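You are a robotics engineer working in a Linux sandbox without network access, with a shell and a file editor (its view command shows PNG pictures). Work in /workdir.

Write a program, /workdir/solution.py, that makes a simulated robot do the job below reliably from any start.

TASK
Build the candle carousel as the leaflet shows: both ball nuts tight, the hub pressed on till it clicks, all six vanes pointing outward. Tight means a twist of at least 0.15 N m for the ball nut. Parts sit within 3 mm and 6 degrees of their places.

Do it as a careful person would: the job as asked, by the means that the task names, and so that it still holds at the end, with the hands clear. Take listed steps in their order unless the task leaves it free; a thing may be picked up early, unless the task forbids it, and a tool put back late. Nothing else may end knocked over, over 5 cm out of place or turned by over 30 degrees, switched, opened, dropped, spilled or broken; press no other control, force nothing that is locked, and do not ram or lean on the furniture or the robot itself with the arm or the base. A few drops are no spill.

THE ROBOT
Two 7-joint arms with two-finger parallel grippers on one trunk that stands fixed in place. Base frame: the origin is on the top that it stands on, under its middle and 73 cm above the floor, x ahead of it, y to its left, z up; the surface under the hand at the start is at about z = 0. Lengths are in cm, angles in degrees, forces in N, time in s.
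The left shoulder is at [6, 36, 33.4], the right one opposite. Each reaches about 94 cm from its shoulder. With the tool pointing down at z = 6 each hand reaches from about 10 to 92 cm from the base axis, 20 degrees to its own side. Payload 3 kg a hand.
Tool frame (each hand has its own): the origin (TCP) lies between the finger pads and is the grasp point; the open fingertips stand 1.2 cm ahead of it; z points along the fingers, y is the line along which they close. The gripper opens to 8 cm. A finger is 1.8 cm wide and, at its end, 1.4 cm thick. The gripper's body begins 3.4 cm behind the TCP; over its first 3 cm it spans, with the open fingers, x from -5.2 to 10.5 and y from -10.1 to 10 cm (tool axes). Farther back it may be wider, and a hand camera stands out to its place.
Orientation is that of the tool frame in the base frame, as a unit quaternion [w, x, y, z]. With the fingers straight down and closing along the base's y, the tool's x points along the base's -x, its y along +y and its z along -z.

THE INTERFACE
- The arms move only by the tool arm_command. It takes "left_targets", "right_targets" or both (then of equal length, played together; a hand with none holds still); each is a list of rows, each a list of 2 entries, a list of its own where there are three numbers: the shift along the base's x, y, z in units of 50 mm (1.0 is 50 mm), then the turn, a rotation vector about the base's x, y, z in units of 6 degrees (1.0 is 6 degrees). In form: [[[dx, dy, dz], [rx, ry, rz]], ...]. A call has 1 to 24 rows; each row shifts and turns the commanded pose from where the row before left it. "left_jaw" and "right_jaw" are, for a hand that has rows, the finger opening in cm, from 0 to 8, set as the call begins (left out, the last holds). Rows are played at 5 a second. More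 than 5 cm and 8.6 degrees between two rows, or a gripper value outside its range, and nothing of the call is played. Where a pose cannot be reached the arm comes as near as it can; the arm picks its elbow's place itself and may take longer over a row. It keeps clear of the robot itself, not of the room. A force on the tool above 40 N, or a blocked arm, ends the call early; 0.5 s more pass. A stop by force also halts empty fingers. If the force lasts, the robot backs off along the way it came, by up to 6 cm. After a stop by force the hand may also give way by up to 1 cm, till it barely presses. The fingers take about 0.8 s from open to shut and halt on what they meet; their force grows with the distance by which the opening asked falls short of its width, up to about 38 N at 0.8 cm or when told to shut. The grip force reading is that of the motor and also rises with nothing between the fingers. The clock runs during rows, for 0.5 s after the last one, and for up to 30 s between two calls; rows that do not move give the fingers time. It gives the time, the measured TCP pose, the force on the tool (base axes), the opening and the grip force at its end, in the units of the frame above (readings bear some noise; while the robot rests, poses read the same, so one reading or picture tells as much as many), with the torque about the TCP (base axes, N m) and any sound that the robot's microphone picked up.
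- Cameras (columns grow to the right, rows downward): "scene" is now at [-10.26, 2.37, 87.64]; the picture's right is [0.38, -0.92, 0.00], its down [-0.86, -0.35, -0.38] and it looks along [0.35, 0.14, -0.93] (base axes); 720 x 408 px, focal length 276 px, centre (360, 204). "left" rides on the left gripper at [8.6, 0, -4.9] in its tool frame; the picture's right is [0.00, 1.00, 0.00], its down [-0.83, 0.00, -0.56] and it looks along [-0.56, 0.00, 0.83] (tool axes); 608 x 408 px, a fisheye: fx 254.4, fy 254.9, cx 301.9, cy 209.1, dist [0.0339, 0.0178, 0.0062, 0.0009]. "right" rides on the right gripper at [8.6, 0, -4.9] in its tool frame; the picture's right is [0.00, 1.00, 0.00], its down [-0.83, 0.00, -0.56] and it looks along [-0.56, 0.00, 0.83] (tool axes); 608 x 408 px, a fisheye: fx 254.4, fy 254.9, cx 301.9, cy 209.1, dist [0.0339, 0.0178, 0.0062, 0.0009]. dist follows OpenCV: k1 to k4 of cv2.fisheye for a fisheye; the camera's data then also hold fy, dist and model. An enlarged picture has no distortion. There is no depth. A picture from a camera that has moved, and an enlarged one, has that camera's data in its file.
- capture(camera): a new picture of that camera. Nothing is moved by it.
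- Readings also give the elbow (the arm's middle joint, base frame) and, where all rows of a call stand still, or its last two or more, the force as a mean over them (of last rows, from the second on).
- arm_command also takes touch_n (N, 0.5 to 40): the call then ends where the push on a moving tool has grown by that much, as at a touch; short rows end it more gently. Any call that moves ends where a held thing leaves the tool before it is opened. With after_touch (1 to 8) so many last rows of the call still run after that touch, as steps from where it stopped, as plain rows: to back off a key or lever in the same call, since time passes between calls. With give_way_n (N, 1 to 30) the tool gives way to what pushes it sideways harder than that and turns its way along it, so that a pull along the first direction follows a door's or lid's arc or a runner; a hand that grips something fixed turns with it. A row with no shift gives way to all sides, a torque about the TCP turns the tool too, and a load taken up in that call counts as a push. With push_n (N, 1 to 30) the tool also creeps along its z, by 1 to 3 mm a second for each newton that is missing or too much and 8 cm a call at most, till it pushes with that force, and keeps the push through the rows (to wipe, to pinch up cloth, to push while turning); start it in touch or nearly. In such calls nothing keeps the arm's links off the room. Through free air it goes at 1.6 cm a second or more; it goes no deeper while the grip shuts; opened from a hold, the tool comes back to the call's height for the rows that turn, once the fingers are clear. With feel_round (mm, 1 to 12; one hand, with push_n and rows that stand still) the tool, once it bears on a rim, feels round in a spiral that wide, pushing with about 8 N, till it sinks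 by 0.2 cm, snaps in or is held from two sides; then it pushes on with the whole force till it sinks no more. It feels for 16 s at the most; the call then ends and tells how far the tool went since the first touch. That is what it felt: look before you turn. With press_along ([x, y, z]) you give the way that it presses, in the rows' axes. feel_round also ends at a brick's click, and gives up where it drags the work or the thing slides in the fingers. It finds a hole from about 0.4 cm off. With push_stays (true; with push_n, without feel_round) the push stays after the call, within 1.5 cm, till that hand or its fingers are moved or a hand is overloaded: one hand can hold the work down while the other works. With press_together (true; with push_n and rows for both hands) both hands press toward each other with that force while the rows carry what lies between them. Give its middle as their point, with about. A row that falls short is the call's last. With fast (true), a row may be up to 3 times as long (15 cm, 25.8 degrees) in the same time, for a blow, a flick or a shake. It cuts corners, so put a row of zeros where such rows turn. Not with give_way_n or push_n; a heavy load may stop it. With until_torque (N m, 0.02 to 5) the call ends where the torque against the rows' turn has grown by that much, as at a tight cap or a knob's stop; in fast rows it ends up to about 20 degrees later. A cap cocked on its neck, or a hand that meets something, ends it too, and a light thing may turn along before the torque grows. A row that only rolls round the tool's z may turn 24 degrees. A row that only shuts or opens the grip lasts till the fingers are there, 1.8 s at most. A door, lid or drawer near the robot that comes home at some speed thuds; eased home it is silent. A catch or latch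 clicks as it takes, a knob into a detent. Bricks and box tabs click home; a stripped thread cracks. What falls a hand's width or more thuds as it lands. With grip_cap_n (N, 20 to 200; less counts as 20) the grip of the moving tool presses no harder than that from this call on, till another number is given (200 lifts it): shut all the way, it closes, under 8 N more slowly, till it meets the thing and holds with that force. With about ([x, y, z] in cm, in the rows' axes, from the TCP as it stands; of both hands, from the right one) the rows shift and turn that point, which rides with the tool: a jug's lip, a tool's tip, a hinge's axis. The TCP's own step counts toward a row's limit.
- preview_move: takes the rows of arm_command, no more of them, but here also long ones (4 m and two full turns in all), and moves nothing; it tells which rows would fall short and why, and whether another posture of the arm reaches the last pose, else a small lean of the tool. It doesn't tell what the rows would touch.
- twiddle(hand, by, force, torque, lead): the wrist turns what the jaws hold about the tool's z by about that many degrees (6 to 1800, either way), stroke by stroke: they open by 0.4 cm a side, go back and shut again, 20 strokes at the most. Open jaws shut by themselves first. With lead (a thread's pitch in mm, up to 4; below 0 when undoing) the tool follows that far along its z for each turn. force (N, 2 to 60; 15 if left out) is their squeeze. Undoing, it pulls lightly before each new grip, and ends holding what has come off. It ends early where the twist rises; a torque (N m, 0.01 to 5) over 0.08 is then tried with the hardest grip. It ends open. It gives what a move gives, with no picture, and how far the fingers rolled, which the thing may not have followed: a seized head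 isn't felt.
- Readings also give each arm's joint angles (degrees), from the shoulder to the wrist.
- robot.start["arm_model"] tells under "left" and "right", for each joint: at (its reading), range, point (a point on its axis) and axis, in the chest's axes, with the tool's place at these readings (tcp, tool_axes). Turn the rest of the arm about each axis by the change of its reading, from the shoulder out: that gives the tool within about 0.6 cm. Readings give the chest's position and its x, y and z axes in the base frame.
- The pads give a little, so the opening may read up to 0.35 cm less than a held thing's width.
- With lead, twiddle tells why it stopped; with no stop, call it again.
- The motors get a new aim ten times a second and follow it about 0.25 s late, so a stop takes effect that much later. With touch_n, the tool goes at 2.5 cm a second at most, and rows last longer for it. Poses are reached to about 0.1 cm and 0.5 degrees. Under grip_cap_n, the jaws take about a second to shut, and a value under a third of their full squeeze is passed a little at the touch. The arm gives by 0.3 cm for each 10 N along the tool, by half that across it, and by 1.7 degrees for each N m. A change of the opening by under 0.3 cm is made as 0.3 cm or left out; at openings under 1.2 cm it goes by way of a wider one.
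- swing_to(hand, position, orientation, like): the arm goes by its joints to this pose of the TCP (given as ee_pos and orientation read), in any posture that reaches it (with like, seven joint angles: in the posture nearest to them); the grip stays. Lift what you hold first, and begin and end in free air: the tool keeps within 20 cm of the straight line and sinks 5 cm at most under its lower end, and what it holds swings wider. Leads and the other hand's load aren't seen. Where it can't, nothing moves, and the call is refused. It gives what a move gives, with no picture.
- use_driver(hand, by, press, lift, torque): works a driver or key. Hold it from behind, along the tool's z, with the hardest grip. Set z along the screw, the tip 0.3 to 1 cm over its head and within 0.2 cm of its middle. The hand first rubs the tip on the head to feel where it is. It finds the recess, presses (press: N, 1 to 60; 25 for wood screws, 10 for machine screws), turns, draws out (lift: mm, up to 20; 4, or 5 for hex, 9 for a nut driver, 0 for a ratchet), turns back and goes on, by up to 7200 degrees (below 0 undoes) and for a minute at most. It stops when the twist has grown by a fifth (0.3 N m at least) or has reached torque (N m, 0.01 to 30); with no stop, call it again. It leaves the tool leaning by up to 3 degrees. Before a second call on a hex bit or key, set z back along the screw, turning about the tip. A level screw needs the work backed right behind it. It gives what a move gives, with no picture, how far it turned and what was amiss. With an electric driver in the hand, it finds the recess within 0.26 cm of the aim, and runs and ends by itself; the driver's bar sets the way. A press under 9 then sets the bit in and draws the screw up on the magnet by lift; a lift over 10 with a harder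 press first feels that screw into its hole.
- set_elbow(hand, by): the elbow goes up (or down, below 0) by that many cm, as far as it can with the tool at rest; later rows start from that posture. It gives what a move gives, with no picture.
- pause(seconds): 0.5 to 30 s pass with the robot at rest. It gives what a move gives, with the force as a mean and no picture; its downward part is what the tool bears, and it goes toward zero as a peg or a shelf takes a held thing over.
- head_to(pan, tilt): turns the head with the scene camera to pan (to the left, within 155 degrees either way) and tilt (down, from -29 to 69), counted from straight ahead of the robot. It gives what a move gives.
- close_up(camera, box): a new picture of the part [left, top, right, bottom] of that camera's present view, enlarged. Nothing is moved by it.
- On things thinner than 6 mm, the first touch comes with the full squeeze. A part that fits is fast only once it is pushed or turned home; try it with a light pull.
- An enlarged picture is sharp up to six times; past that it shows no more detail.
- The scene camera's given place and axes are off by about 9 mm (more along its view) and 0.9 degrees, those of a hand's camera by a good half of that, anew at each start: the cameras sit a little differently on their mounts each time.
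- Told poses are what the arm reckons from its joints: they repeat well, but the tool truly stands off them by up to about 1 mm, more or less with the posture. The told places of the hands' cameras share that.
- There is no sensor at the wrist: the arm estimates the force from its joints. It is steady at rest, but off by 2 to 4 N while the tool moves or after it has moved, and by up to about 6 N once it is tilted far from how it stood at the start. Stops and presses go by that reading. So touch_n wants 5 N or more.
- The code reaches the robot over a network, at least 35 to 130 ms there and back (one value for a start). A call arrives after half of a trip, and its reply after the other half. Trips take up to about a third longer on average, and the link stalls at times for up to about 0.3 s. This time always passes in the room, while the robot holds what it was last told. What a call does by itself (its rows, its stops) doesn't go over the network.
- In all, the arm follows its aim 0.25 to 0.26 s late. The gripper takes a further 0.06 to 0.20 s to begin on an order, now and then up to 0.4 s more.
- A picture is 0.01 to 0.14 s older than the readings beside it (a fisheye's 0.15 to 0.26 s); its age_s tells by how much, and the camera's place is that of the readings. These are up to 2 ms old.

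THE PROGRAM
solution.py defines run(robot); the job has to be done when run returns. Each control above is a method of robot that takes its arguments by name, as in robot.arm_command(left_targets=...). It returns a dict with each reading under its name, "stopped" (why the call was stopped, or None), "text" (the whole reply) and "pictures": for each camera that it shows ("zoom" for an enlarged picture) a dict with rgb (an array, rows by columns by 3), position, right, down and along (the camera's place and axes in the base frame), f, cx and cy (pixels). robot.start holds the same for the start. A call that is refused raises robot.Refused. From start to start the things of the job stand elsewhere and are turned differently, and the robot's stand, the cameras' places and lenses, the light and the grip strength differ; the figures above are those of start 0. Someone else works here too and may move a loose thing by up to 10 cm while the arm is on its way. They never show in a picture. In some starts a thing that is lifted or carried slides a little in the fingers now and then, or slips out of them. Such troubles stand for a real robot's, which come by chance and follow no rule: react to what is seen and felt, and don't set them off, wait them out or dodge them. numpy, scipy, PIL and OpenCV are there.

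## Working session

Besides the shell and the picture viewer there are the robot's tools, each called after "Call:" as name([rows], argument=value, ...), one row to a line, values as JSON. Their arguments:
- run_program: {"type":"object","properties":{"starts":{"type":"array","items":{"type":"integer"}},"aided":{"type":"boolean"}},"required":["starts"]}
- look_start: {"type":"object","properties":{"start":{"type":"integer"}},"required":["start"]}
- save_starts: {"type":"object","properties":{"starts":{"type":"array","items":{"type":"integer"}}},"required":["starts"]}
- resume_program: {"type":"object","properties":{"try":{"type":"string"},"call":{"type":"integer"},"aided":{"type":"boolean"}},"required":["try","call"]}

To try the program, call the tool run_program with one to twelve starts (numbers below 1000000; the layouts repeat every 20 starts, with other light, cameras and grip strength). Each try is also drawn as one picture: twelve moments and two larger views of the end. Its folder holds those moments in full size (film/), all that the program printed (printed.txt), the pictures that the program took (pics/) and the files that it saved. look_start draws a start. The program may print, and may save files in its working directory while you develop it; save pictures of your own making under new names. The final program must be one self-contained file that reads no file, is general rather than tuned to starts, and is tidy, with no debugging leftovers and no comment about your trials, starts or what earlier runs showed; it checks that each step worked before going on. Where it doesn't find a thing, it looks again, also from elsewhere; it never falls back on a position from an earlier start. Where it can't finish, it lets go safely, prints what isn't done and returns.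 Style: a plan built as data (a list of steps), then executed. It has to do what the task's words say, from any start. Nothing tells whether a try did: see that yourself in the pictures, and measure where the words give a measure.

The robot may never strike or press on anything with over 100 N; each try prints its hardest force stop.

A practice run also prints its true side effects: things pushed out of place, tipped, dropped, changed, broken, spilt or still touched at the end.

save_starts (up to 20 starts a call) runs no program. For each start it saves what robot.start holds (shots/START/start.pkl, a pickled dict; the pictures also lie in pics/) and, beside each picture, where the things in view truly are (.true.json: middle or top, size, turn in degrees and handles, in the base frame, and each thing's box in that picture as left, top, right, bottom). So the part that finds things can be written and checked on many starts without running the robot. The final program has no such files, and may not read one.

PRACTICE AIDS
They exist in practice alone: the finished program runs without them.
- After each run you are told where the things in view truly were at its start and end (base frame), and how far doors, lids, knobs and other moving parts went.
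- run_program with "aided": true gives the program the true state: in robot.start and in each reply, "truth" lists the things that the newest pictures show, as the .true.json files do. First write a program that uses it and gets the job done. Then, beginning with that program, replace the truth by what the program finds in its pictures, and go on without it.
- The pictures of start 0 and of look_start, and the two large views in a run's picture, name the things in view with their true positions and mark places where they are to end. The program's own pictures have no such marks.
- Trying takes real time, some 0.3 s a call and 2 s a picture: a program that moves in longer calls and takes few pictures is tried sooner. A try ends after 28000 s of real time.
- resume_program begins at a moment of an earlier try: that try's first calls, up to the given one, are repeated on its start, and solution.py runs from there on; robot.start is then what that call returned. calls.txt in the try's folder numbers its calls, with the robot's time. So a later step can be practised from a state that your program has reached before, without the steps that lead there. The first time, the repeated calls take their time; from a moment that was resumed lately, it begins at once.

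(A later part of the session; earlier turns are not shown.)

View /tmp/a.png

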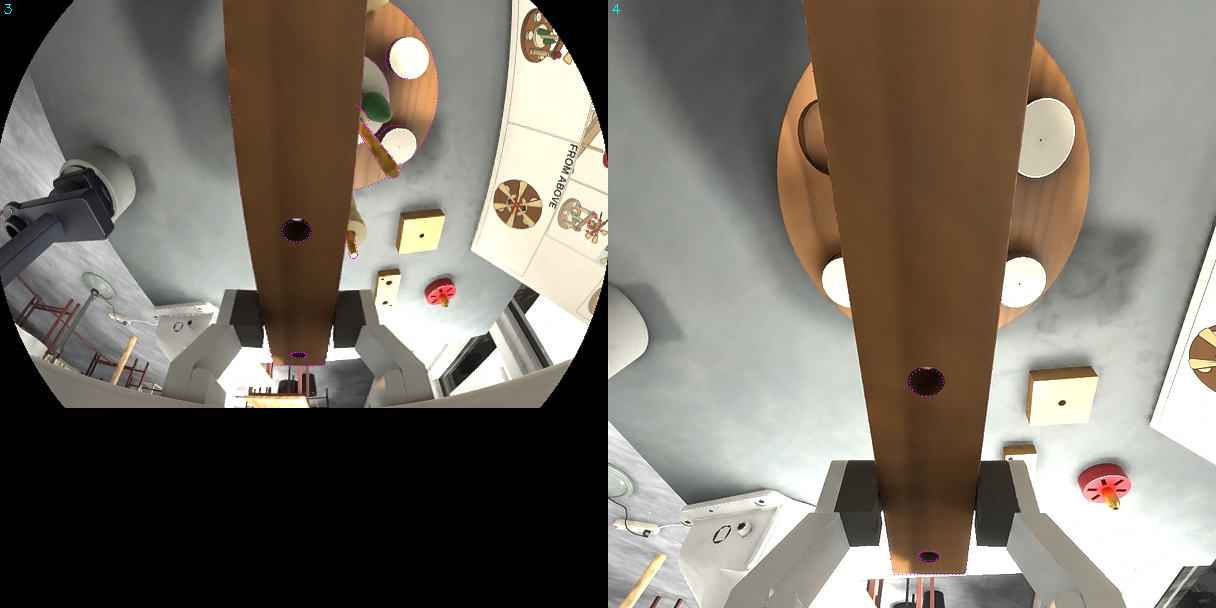

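```bash
cd /workdir && wc -l src/*.py dev/*.py && cat src/00_head.py src/10_kit.py
```

```text
    99 src/00_head.py
   269 src/10_kit.py
   222 src/20_vision.py
   139 src/25_find.py
    27 src/27_cal.py
    55 src/30_kin.py
   312 src/40_arm.py
   171 src/50_cell.py
   188 src/60_work.py
   194 src/65_build.py
    47 src/70_plan.py
    60 dev/ba.py
    25 dev/ba1.py
    25 dev/ba2.py
     9 dev/ba3.py
    24 dev/ba4.py
    16 dev/c1.py
    20 dev/e1.py
    33 dev/e2.py
    37 dev/e3.py
    27 dev/e4.py
    18 dev/e5.py
    25 dev/e6.py
    10 dev/e7.py
    20 dev/e8.py
     8 dev/e9.py
    18 dev/f1.py
    80 dev/hooks.py
    18 dev/k1.py
    17 dev/k2.py
    76 dev/lib0.py
    70 dev/off.py
  2359 total
"""Builds the candle carousel of the leaflet with two arms and their hand cameras.

Lengths are in cm, angles in degrees, forces in N. Poses are 4 x 4 matrices in the base frame.
The kit is described once as solids; these give the edges that are fitted to the pictures and
the points that the hands keep clear of. PLAN, at the end, lists the leaflet's steps.
"""
import itertools
from dataclasses import dataclass, field

import cv2
import numpy as np
from scipy.sparse.csgraph import dijkstra
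from scipy.spatial import cKDTree
from scipy.spatial.transform import Rotation


class Failed(Exception):
    """A step, or one attempt at it, did not work."""


# ---------------------------------------------------------------------------- geometry

X, Y, Z = np.eye(3)


def unit(v):
    return v / (np.linalg.norm(v, axis=-1, keepdims=True) + 1e-12)


def norm(v):
    return np.linalg.norm(v, axis=-1)


def turn(vector):
    return Rotation.from_rotvec(np.asarray(vector, float), degrees=True).as_matrix()


def turn_vector(matrix):
    return Rotation.from_matrix(matrix).as_rotvec(degrees=True)


def pose(position=(0, 0, 0), axes=None):
    result = np.eye(4)
    result[:3, 3] = position
    if axes is not None:
        result[:3, :3] = axes
    return result


def upright(position, yaw=0.0):
    return pose(position, turn(Z * yaw))


def shifted(frame, shift):
    return pose(frame[:3, 3] + shift, frame[:3, :3])


def raised(frames, height):
    return frames + pose(Z * height) - np.eye(4)


def inverse(frame):
    return pose(-frame[:3, :3].T @ frame[:3, 3], frame[:3, :3].T)


def place(frame, points):
    """Points given in a frame, in the axes that the frame is given in."""
    return np.asarray(points, float) @ frame[:3, :3].T + frame[:3, 3]


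def yaw_of(frame):
    return np.degrees(np.arctan2(frame[1, 0], frame[0, 0]))


def angle_between(a, b):
    return np.degrees(np.arccos(np.clip(np.sum(unit(a) * unit(b), -1), -1, 1)))


def lean_of(frame):
    return angle_between(frame[:3, 2], Z)


def wrap(angle, period=360.0):
    return (angle + period / 2) % period - period / 2


def heading(yaw):
    return np.stack([np.cos(np.radians(yaw)), np.sin(np.radians(yaw)), np.zeros_like(yaw, float)], -1)


def tool_axes(yaw, tilt=0.0):
    """Fingers down, the camera looking toward yaw; a positive tilt swings the fingers that way too."""
    return turn(Z * yaw) @ turn(-Y * tilt) @ np.diag([-1.0, 1.0, -1.0])


def between(a, b, share):
    swing = turn(turn_vector(b[:3, :3] @ a[:3, :3].T) * share)
    return pose(a[:3, 3] + (b[:3, 3] - a[:3, 3]) * share, swing @ a[:3, :3])


# ---------------------------------------------------------------------------- solids

def spaced(a, b, spacing):
    """Points along the line from a to b."""
    a, b = np.asarray(a, float), np.asarray(b, float)
    count = max(1, int(np.ceil(norm(b - a) / spacing)))
    return a + (np.arange(count)[:, None] + 0.5) / count * (b - a)


def edge_rows(points, tangents, one_face, other_face, sharp):
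    """Edge points, one to a row, each with its direction, its two faces' normals and its sharpness."""
    columns = np.broadcast_arrays(points, tangents, one_face, other_face)
    flag = np.full(columns[0].shape[:-1] + (1,), float(sharp))
    return np.concatenate([*columns, flag], -1).reshape(-1, 13)


def around(radius, spacing):
    count = int(np.clip(2 * np.pi * radius / spacing, 16, 160))
    return heading(np.arange(count) * 360.0 / count)


class Turned:
    """A solid turned about an upright axis; the profile lists (radius, height) from the bottom up."""

    def __init__(self, profile, at=(0, 0)):
        self.profile = np.array([(0, profile[0][1]), *profile, (0, profile[-1][1])], float)
        self.frame = pose((*at, 0))
        radius = self.profile[:, 0].max()
        self.bounds = np.array([(-radius, -radius, profile[0][1]), (radius, radius, profile[-1][1])])

    def holds(self, points):
        radii, heights = self.profile[1:-1].T
        radius = np.interp(points[..., 2], heights + 1e-6 * np.arange(len(heights)), radii, left=0, right=0)
        return norm(points[..., :2]) < radius

    def surface(self, spacing):
        rings = np.vstack([self.profile] + [spaced(a, b, spacing) for a, b in zip(self.profile, self.profile[1:])
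                                            if norm(b - a) > spacing])
        counts = np.maximum(1, np.ceil(2 * np.pi * rings[:, 0] / spacing).astype(int) + 2 * (rings[:, 0] > 0))
        return np.vstack([heading(np.arange(n) * 360.0 / n) * r + z * Z for (r, z), n in zip(rings, counts)])

    def edges(self, spacing):
        along = unit(np.diff(self.profile, axis=0))
        rows = []

        def normal(k, outward):
            return outward * along[k, 1] - Z * along[k, 0]

        for k, (radius, height) in enumerate(self.profile[1:-1]):
            out = around(radius, spacing)
            if along[k, 0] * along[k + 1, 1] > along[k, 1] * along[k + 1, 0]:
                rows.append(edge_rows(out * radius + Z * height, np.cross(Z, out), normal(k, out),
                                      normal(k + 1, out), along[k] @ along[k + 1] < 0.3))
        yaws = np.arange(0, 360, 6.0)
        for k in np.flatnonzero(along[:, 1] > 0.1):
            line = spaced(self.profile[k], self.profile[k + 1], spacing)[:, None]
            out = heading(yaws)
            rows.append(edge_rows(out * line[..., :1] + Z * line[..., 1:], out * along[k, 0] + Z * along[k, 1],
                                  normal(k, heading(yaws - 3)), normal(k, heading(yaws + 3)), False))
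        return np.vstack(rows)


class Prism:
    """A convex outline, given anticlockwise, drawn out between two heights of its own frame."""

    def __init__(self, outline, low, high, frame=np.eye(4)):
        self.corners = np.array([(x, y, 0) for x, y in outline], float)
        self.sides = np.roll(self.corners, -1, 0) - self.corners
        self.normals = unit(np.cross(self.sides, Z))
        self.low, self.high, self.frame = low, high, frame
        self.bounds = np.array([self.corners.min(0) + Z * low, self.corners.max(0) + Z * high])

    def holds(self, points):
        within = (points @ self.normals.T < np.sum(self.corners * self.normals, 1)).all(-1)
        return within & (points[..., 2] > self.low) & (points[..., 2] < self.high)

    def surface(self, spacing):
        rim = np.vstack([self.corners] + [spaced(a, a + s, spacing) for a, s in zip(self.corners, self.sides)])
        steps = [np.linspace(a, b, int((b - a) / spacing) + 2) for a, b in self.bounds.T]
        grid = np.array(list(itertools.product(steps[0], steps[1], [(self.low + self.high) / 2])))
        face = grid[self.holds(grid)] * (X + Y)
        return np.vstack([rim + Z * z for z in steps[2]] + [face + Z * self.high])

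    def edges(self, spacing):
        rows = []
        for corner, side, normal, before in zip(self.corners, self.sides, self.normals, np.roll(self.normals, 1, 0)):
            line = spaced(corner, corner + side, max(spacing, norm(side) / 24))
            rows.append(edge_rows(line + Z * self.high, unit(side), normal, Z, True))
            rows.append(edge_rows(line + Z * self.low, unit(side), normal, -Z, True))
            rows.append(edge_rows(spaced(corner + Z * self.low, corner + Z * self.high, spacing), Z,
                                  before, normal, before @ normal < 0.3))
        return np.vstack(rows)


def block(xs, ys, zs, frame=np.eye(4)):
    return Prism([(xs[0], ys[0]), (xs[1], ys[0]), (xs[1], ys[1]), (xs[0], ys[1])], *zs, frame)


def bore(x, y, z, radius):
    """The mouth of a round hole in a top face."""
    return Turned([(radius, z - 1), (radius, z)], (x, y))


def edges_in_part(solid, spacing):
    rows = solid.edges(spacing)
    rows[:, :12] = (rows[:, :12].reshape(-1, 3) @ solid.frame[:3, :3].T).reshape(-1, 12)
    rows[:, :3] += solid.frame[:3, 3]
    return rows


class Shape:
    """Some solids with holes in their top faces."""

    def __init__(self, solids, holes=(), grain=0.15, spacing=0.5):
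        self.solids, self.holes = solids, holes
        self.cloud = np.vstack([place(s.frame, s.surface(spacing)) for s in solids])
        rows = [edges_in_part(s, grain) for s in solids]
        for hole in holes:
            mouth = edges_in_part(hole, grain * 0.6)
            mouth = mouth[mouth[:, 11] > 0.99]
            mouth[:, 6:9] = Z
            rows.append(mouth)
        self.edges = np.vstack(rows)
        self.bounds = self.cloud.min(0) - 0.2, self.cloud.max(0) + 0.2

    def holds(self, points):
        held = ((points > self.bounds[0]) & (points < self.bounds[1])).all(-1)
        if held.any():
            held[held] = np.any([s.holds(place(inverse(s.frame), points[held])) for s in self.solids], 0)
        return held


def boxes_of(solids, frame=np.eye(4)):
    """Each solid's bounding box as (its middle's pose, half its size)."""
    return [(frame @ s.frame @ pose(s.bounds.mean(0)), np.diff(s.bounds, axis=0)[0] / 2) for s in solids]


def hand_shape(gap):
    """The gripper in its tool frame, as (fingers, all behind them)."""
    fingers = []
    for side in (1, -1):
        def across(a, b):
            return sorted((side * (gap / 2 + a), side * (gap / 2 + b)))
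        fingers += [Prism([(-0.6, -0.9), (0.9, -0.9), (1.2, -0.55), (1.2, 0.55), (0.9, 0.9), (-0.6, 0.9)],
                          *across(0, 1.4), pose(axes=np.column_stack([Z, X, Y]))),
                    block((-1, 1), across(0.9, 2.1), (-1.9, -0.6)),
                    block((-1.05, 1.05), across(1.1, 2.7), (-3.3, -1.9))]
    return fingers, HAND_BODY


HAND_BODY = [
    block((-2.1, 2.1), (-10.2, 10.2), (-7, -3.35)),
    block((-2.7, 2.7), (-10.2, 10.2), (-12, -7)),
    block((-5.2, -2), (-1.6, 1.6), (-8.5, -4.4)),
    block((-1.2, 1.2), (-1.3, 1.3), (-2.9, 0.0), pose((8.1, 0, -5.2), turn(Y * -34))),
    block((0, 6.5), (-0.6, 0.6), (-0.6, 0.6), pose((2.3, 0, -9.4), turn(Y * -22))),
    block((-4.2, 4.2), (-4.2, 4.2), (-17, -10.4)),
    block((0, 9), (-2.6, 2.6), (-15, -10.3), upright((0, 0, 0), -135)),
]


# ---------------------------------------------------------------------------- the kit

@dataclass(eq=False)
class Kind:
    """A sort of part. Its frame has z up when built in, with the origin at its lowest point."""
    name: str
    count: int
    colour: str
    shape: Shape
    repeat: float
    stances: list
    top: float = field(init=False)

    def __post_init__(self):
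        self.top = self.shape.cloud[:, 2].max()


@dataclass(eq=False)
class Stance:
    """A way of resting: the part's pose over the table, the heights at which to look for it,
    the ways it may face, how far its height and lean may differ, and how it may lean on its side."""
    frame: np.ndarray
    faces: tuple
    yaws: tuple = (0,)
    lift: float = 0.1
    lean: tuple = (0.2, 0.2)
    rolls: tuple = (0,)


@dataclass(eq=False)
class Thing:
    """One part, where it was last seen. Once built in, it rides on its carrier."""
    kind: Kind
    frame: np.ndarray
    carrier: "Thing" = None

    @property
    def position(self):
        return self.frame[:3, 3]

    def cloud(self):
        return place(self.frame, self.kind.shape.cloud)

    def rolled_to(self, roll):
        """Its pose when turned about its middle till its y axis rises by that angle."""
        middle = pose(np.mean(self.kind.shape.bounds, 0))
        roll -= np.degrees(np.arcsin(self.frame[2, 1]))
        return self.frame @ middle @ pose(axes=turn(X * roll)) @ inverse(middle)

    def footing(self):
        """The pose that the fingers square up to: not on its side, and no lower than it can stand."""
        level = self.rolled_to(0)
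        lowest = max(self.cloud()[:, 2].min(), self.kind.stances[0].frame[2, 3] - 0.05)
        return raised(level, lowest - place(level, self.kind.shape.cloud)[:, 2].min())


def standing(height, *faces, **more):
    return Stance(pose(Z * height), faces, **more)


FOOT_TOP, ROD_OFFSET, ROD_TOP = 2.0, 7.8, 14.7
CUPS = [(x, y) for x in (-4.35, 4.35) for y in (-6.21, 6.21)]
DISC_TOP, SPINDLE_TOP, TREE_OFFSET, TREE_PEG = 3.15, 17.9, 2.87, 1.0
HUB_TOP, SLOT_OFFSET, VANE_TAB = 1.8, 1.62, 1.5
ROD = [(0.3, FOOT_TOP), (0.3, ROD_TOP - 0.18), (0.2, ROD_TOP)]
BLADE = [(2.5, -0.8), (7.7, -1.75), (8.25, -1.65), (8.55, -1.15), (8.55, 1.15), (8.25, 1.65), (7.7, 1.75), (2.5, 0.8)]

FOOT = Kind("foot", 1, "brown", Shape(
    [Turned([(10.3, 0), (10.3, FOOT_TOP)]), Turned(ROD, (-ROD_OFFSET, 0)), Turned(ROD, (ROD_OFFSET, 0))],
    [bore(0, 0, FOOT_TOP, 0.31)] + [bore(x, y, FOOT_TOP, 1.96) for x, y in CUPS], grain=0.35, spacing=0.6),
    180, [standing(0, FOOT_TOP)])
TEALIGHT = Kind("tealight", 4, "white", Shape([Turned([(1.895, 0), (1.895, 1.8)])]), 0, [standing(0, 1.8)])
TURNTABLE = Kind("turntable", 1, "white", Shape(
    [Turned([(4.52, DISC_TOP - 1.2), (4.52, DISC_TOP)]),
     Turned([(0.75, DISC_TOP), (0.75, 10.4), (0.42, 10.9), (0.3, 10.9), (0.3, SPINDLE_TOP - 0.2), (0.17, SPINDLE_TOP)]),
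     Turned([(0.15, 0), (0.28, 0.2), (0.28, DISC_TOP - 1.2)])],
    [bore(x, 0, DISC_TOP, 0.52) for x in (-TREE_OFFSET, TREE_OFFSET)], grain=0.25),
    180, [standing(0.35, 0.35 + DISC_TOP)])
TREE = Kind("tree", 2, "green", Shape(
    [Turned([(0.48, 0), (0.48, TREE_PEG), (1.25, TREE_PEG), (1.25, 2.1), (0.88, 3.0), (1.1, 3.0), (0.58, 4.5),
             (0.8, 4.5), (0.1, 6.15)])]),
    0, [standing(0.4, 3.4)])
PILLAR = Kind("pillar", 2, "pale", Shape(
    [Turned([(1.29, 0), (1.29, 0.8), (1.0, 1.2), (1.2, 1.8), (1.0, 2.4), (1.1, 3.5), (1.1, 7.0), (1.0, 8.1),
             (1.2, 8.7), (1.0, 9.3), (1.29, 9.7), (1.29, 10.5)])], [bore(0, 0, 10.5, 0.39)]),
    0, [standing(0, 1, 4, 7, 10.4)])
BEAM = Kind("beam", 1, "brown", Shape(
    [block((-9.27, 9.27), (-1.37, 1.37), (0, 1))], [bore(x, 0, 1, 0.37) for x in (-ROD_OFFSET, 0, ROD_OFFSET)]),
    180, [standing(0, 1.5, yaws=range(0, 180, 6), lift=0.8, lean=(4, 4), rolls=(0, -14, 14, -28, 28))])
NUT = Kind("ball nut", 2, "red", Shape(
    [Turned([(1.0, 0), (1.0, 0.3), (1.2, 0.55), (1.2, 1.55), (1.0, 1.95), (0.5, 2.2)])], grain=0.12),
    0, [standing(0, 1.6)])
HUB = Kind("hub", 1, "red", Shape(
    [Turned([(2.6, 0), (2.6, HUB_TOP)]), Turned([(0.7, HUB_TOP), (0.72, 3.55), (0.3, 4.2)])],
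    [block((SLOT_OFFSET - 0.62, SLOT_OFFSET + 0.62), (-0.26, 0.26), (HUB_TOP - 1, HUB_TOP), upright((0, 0, 0), yaw))
     for yaw in range(0, 360, 60)]),
    60, [standing(0, HUB_TOP)])
VANE = Kind("vane", 6, "pale", Shape(
    [block((-0.8, 3.9), (-0.4, 0.4), (VANE_TAB, VANE_TAB + 1.2)),
     Prism(BLADE, -0.1, 0.1, pose(Z * (VANE_TAB + 0.6), turn(X * 30))),
     block((-0.58, 0.58), (-0.23, 0.23), (0, VANE_TAB))], spacing=0.35),
    360, [standing(0.4, 2.8, yaws=range(0, 360, 6))])

LEAFLET = Kind("leaflet", 1, "paper", Shape(
    [Prism([(0, 0), (19, 0), (14.3, 26.4)], -21, 21, pose(axes=turn(X * 90)))], grain=0.8, spacing=1.0),
    360, [standing(0, 0.5, yaws=range(-30, 31, 3))])
LEAFLET_FACE = (pose((7.15, 0, 13.2), turn(Y * 28.5)), np.array([0.2, 21, 15]))
```

```bash
cd /workdir && cat src/65_build.py src/70_plan.py
```

```text
# ---------------------------------------------------------------------------- doing a step

class Job:
    """One part on its way from the table to its seat."""

    def __init__(self, cell, step, way):
        self.cell, self.step, self.way = cell, step, way
        self.arm, self.thing, self.carrier = way.arm, way.thing, cell.all(step.carrier)[0]
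        self.name, self.threaded = step.kind.name, False

    def seat(self, height=0.0):
        """The part's pose at that height over its seat."""
        frame = self.carrier.frame @ self.way.seat
        return shifted(frame, frame[:3, 2] * height)

    def mouth(self, height=0.0):
        return self.seat(self.step.entry + height)

    def on_spindle(self, height=0.0):
        return pose(place(self.cell.all(TURNTABLE)[0].frame, Z * (SPINDLE_TOP + height)), self.seat()[:3, :3])

    def tool_for(self, frame):
        return frame @ inverse(self.arm.grip)

    def held_frame(self):
        return self.arm.tool @ self.arm.grip

    # seeing

    def check_grip(self, view):
        """Measures how the held part sits in the fingers; it may have slid down or swung between the pads."""
        arm, kind, across = self.arm, self.step.kind, unit(self.arm.tool[:3, 1] * (X + Y))
        pivot = pose(place(arm.tool, Z * 0.4), np.column_stack([np.cross(across, Z), across, Z]))
        spin = kind.repeat > 0
        firm = Freedom(pivot, np.array([0.1, 0.1, 0.02, 0.3, 0.3, spin]), np.array([0.1, 0.1, 0, 0, 0, 0]))
        slid = Freedom(pivot, np.array([0.3, 0.1, 0.5, 0.5, 6, spin]), np.array([0.4, 0, 1.0, 0, 10, 0]))
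        sighting = plainest(fit([view], kind.shape, self.held_frame(), freedom) for freedom in (firm, slid))
        if sighting.match < 0.3:
            raise Failed(f"the {self.name} does not sit in the fingers as it should")
        self.thing.frame, arm.grip = sighting.frame, inverse(arm.tool) @ sighting.frame

    def look_at_held(self, *more):
        view = self.arm.look(np.vstack([place(self.held_frame(), self.step.kind.shape.cloud), *more]))
        self.check_grip(view)
        return view

    def peek(self, point):
        """Moves aside, no farther than needed, so that the camera sees a point past the held part."""
        arm = self.arm
        tools = [shifted(arm.tool, heading(yaw) * far) for far in (0, 1.5, 2.5, 3.5) for yaw in np.arange(0, 360, 45.0)]
        gaps = self.cell.space(arm).hand_gaps(np.array(tools), arm.gap, arm.load())
        ring, fingers = point + around(0.7, 1) * 0.7 + Z * 0.05, Shape(hand_shape(arm.gap)[0], grain=9, spacing=9)
        shown = []
        for tool, gap in zip(tools, gaps):
            rays = ring + np.linspace(0.01, 1, 60)[:, None, None] * (place(tool, arm.mount[:3, 3]) - ring)
            screens = [(self.step.kind.shape, tool @ arm.grip), (fingers, tool)]
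            screens += [(other.kind.shape, other.frame) for other in self.cell.near(self.thing) if other.carrier]
            hidden = np.any([shape.holds(place(inverse(frame), rays)) for shape, frame in screens], (0, 1))
            shown.append(1 - hidden.mean() - 0.08 * norm(tool[:3, 3] - arm.tool[:3, 3]) - (gap < min(gaps[0], 1.2) - 0.1))
        best = tools[int(np.argmax(shown))]
        if best is not tools[0] and arm.can_reach(best):
            arm.move(best, 1.0, rest=2)
        return arm.look()

    # handling

    def pick(self):
        arm, thing, way = self.arm, self.thing, self.way
        self.cell.other(arm).park()
        arm.set_jaw(way.grasp.opening)
        arm.travel(way.pick.joints, way.pick.above)
        first = arm.look()
        self.cell.locate(thing, [first], 1.0)
        goal = thing.footing() @ way.hold
        if not arm.can_reach(raised(goal, way.rise), goal):
            raise Failed(f"the arm does not get down to the {self.name}")
        arm.move(raised(goal, way.rise))
        if arm.move(raised(goal, 0.2), 0.5, rest=2, touch_n=8):
            raise Failed(f"the hand met something on its way to the {self.name}")
        self.cell.locate(thing, [arm.look(thing.cloud()), first], 0.3)
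        arm.move_exactly(thing.footing() @ way.hold, 0.09)
        arm.set_jaw(0)
        if abs(arm.gap - way.grasp.width + 0.1) > 0.35:
            raise Failed(f"the fingers missed the {self.name}")
        arm.held, arm.grip = thing, inverse(arm.tool) @ thing.frame
        arm.grip = shifted(arm.grip, -Y * place(arm.grip, way.grasp.point + 0.25 * Z)[1])
        if arm.move(raised(arm.tool, way.rise), 1.0, rest=1):
            raise Failed(f"the {self.name} did not come up")
        self.look_at_held()

    def askew(self):
        return angle_between(self.arm.grip[:3, 2], self.way.hold[2, :3]) > 9

    def lay_down(self, spot, station):
        arm = self.arm
        arm.travel(station.joints, station.above)
        arm.move(raised(station.tool, -0.1), 0.3, touch_n=7)
        self.let_go(self.way.grasp.opening)
        self.thing.frame = spot
        self.cell.locate(self.thing, [arm.look()], 1.0)

    def let_go(self, opening):
        self.arm.set_jaw(opening)
        self.arm.held = None
        self.arm.move(raised(self.arm.tool, self.way.rise), 1.5, rest=2)

    def line_up(self, target, mouth):
        """Brings the held part to just over a mouth, measuring both it and the thing that has the mouth.
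        A part that is already threaded on the spindle can't be moved aside for the first look."""
        first = self.arm.look() if self.threaded else self.peek(mouth()[:3, 3])
        self.check_grip(first)
        if not self.threaded:
            self.cell.locate_built(target, first)
        self.arm.move(self.tool_for(mouth(1.5)), 1.0)
        self.arm.move(self.tool_for(mouth(0.5)), 0.5, rest=2)
        second = self.look_at_held(mouth()[:3, 3] + CORNERS * (3, 3, 0))
        if not self.threaded:
            self.cell.locate(target, [second, first], 0.3)
        self.arm.move_exactly(self.tool_for(mouth(0.25)))

    def lower(self, frame, step, force):
        """Lowers the held part toward a pose till it bears; tells how far it is still above it."""
        self.arm.move(self.tool_for(frame), step, touch_n=force)
        self.thing.frame = self.held_frame()
        return self.thing.position[2] - frame[2, 3]

    def enter(self, target, mouth):
        """Starts the held part into a mouth: by sight, and where that fails by feel."""
        for attempt in range(4):
            self.line_up(target, mouth)
            if self.lower(mouth(-0.55), 0.1, 7) < 0.25:
                return
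            if attempt:
                self.arm.play([STILL] * 3, push_n=8, feel_round=3, press_along=[0, 0, -1])
                miss = self.held_frame()[:3, 3] - mouth()[:3, 3]
                if miss[2] < -0.5:
                    return self.cell.relocate(target, shifted(target.frame, miss * (X + Y)))
            self.arm.move(raised(self.arm.tool, 2.0), 1.0, rest=1)
        raise Failed(f"the {self.name} did not go in")

    def put(self):
        arm, way = self.arm, self.way
        arm.travel(way.put.joints, way.put.above)
        if self.step.over_spindle:
            self.enter(self.cell.all(TURNTABLE)[0], self.on_spindle)
            self.threaded = True
            self.lower(self.mouth(1.5), 0.3, 10)
        getattr(self, self.step.finish)()
        self.let_go(way.grasp.width + RELEASE_PLAY)
        self.thing.carrier = self.carrier
        self.cell.locate(self.thing, [arm.look(self.thing.cloud())], 0.3)

    def rest(self):
        self.enter(self.carrier, self.mouth)
        for force in (10, 14, 18):
            if self.thing.position[2] > self.seat(1.5)[2, 3]:
                self.lower(self.seat(0.6), 0.25, force)
            short = self.lower(self.seat(-0.12), 0.1, force)
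            if short < 0.35:
                return
        raise Failed(f"the {self.name} stopped {short:.1f} cm short of its seat")

    def screw(self):
        arm = self.arm
        self.line_up(self.carrier, self.mouth)
        self.lower(self.seat(), 0.1, 5)
        save_state(self.cell, 'nut')
        for _ in range(5):
            reply = self.cell.call("twiddle", hand=arm.side, by=1080, force=20, torque=0.25, lead=1.0)
            arm.look(self.thing.cloud())
            say(reply["text"][-400:])


def carry_out(cell, planner, step):
    for attempt in range(4):
        way = planner.choose(step)
        job = Job(cell, step, way)
        try:
            job.pick()
        except Failed as failure:
            print(f"{failure}; looking again")
            if way.arm.held:
                raise
            way.arm.set_jaw(way.grasp.opening)
            planner.shunned.append((way.arm, way.pick.joints))
            cell.things.remove(way.thing)
            cell.recount(way.arm, way.thing.position)
            continue
        if not job.askew():
            return job.put()
        job.lay_down(*planner.spare_place(way))
    raise Failed(f"no {step.kind.name} could be picked up")


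# ---------------------------------------------------------------------------- the plan

def seats(places, yaw=0.0):
    return [upright(at, yaw) for at in places]


CUP_DEPTH, PIN_DEPTH = 0.8, 1.45
SPINDLE_LEVEL = FOOT_TOP - PIN_DEPTH + SPINDLE_TOP
BEAM_LEVEL = FOOT_TOP + PILLAR.top
NUT_LEVEL = BEAM_LEVEL + BEAM.top
HUB_BORE = 1.2
RODS = (-ROD_OFFSET, ROD_OFFSET)

SET_TEALIGHT = Step(
    "set a tealight in its recess", TEALIGHT, FOOT, seats((x, y, FOOT_TOP - CUP_DEPTH) for x, y in CUPS), CUP_DEPTH,
    [Grasp((0, 0, 1.05), 3.8, tilt, cost=abs(tilt) / 20) for tilt in (0, -15, 15, -30, -45)])
SET_TURNTABLE = Step(
    "stand the turntable's pin in the foot", TURNTABLE, FOOT, seats([(0, 0, FOOT_TOP - PIN_DEPTH)], 90), PIN_DEPTH,
    [Grasp((0, 0, 15.1), 0.6, play=2.4)])
SET_TREE = Step(
    "stand a tree in the turntable", TREE, TURNTABLE,
    seats((x, 0, DISC_TOP - TREE_PEG) for x in (-TREE_OFFSET, TREE_OFFSET)), TREE_PEG,
    [Grasp((0, 0, 1.25), 2.5, tilt, cost=cost) for tilt, cost in ((-45, 0), (-35, 0.2), (-55, 0.2))])
SET_PILLAR = Step(
    "slide a pillar over a rod", PILLAR, FOOT, seats((x, 0, FOOT_TOP) for x in RODS), ROD_TOP - FOOT_TOP,
    [Grasp((0, 0, 9.2), 2.58, tilt, cost=abs(tilt) / 15) for tilt in (0, -15, 15, -30)])
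SET_BEAM = Step(
    "lay the beam over the spindle and the rods", BEAM, FOOT, seats([(0, 0, BEAM_LEVEL)]), ROD_TOP - BEAM_LEVEL,
    [Grasp((side * x, 0, 0.25), 2.8, tilt, (yaw + 90 - 90 * side,), cost + abs(tilt) / 15)
     for x, yaw, cost in ((4.2, 0, 0), (3.4, 0, 0.2), (5.0, 0, 0.2), (6.6, 180, 0.5), (8.0, 180, 0.8))
     for side in (1, -1) for tilt in (0, -20)],
    over_spindle=True)
SCREW_NUT = Step(
    "screw a ball nut tight", NUT, FOOT, seats((x, 0, NUT_LEVEL) for x in RODS), ROD_TOP - NUT_LEVEL,
    [Grasp((0, 0, 0.9), 2.4)], "screw")
PRESS_HUB = Step(
    "press the hub on the spindle", HUB, TURNTABLE, seats([(0, 0, SPINDLE_TOP - HUB_BORE)]), HUB_BORE,
    [Grasp((0, 0, 0.3), 5.2, tilt, cost=abs(tilt) / 10) for tilt in (0, -15, 15)], "press")
SET_VANE = Step(
    "plug a vane into the hub", VANE, HUB,
    [upright(heading(yaw) * SLOT_OFFSET + Z * (HUB_TOP - VANE_TAB), yaw) for yaw in np.arange(0, 360, 60.0)], VANE_TAB,
    [Grasp((1.6, 0, VANE_TAB + 0.25), 0.8, tilt, (0, 180), abs(tilt) / 20, 1.2) for tilt in (0, -15, 15, -30, -45)])

PLAN = ([SET_TEALIGHT] * 4 + [SET_TURNTABLE] + [SET_TREE] * 2 + [SET_PILLAR] * 2 + [SET_BEAM] + [SCREW_NUT] * 2
        + [PRESS_HUB] + [SET_VANE] * 6)
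```

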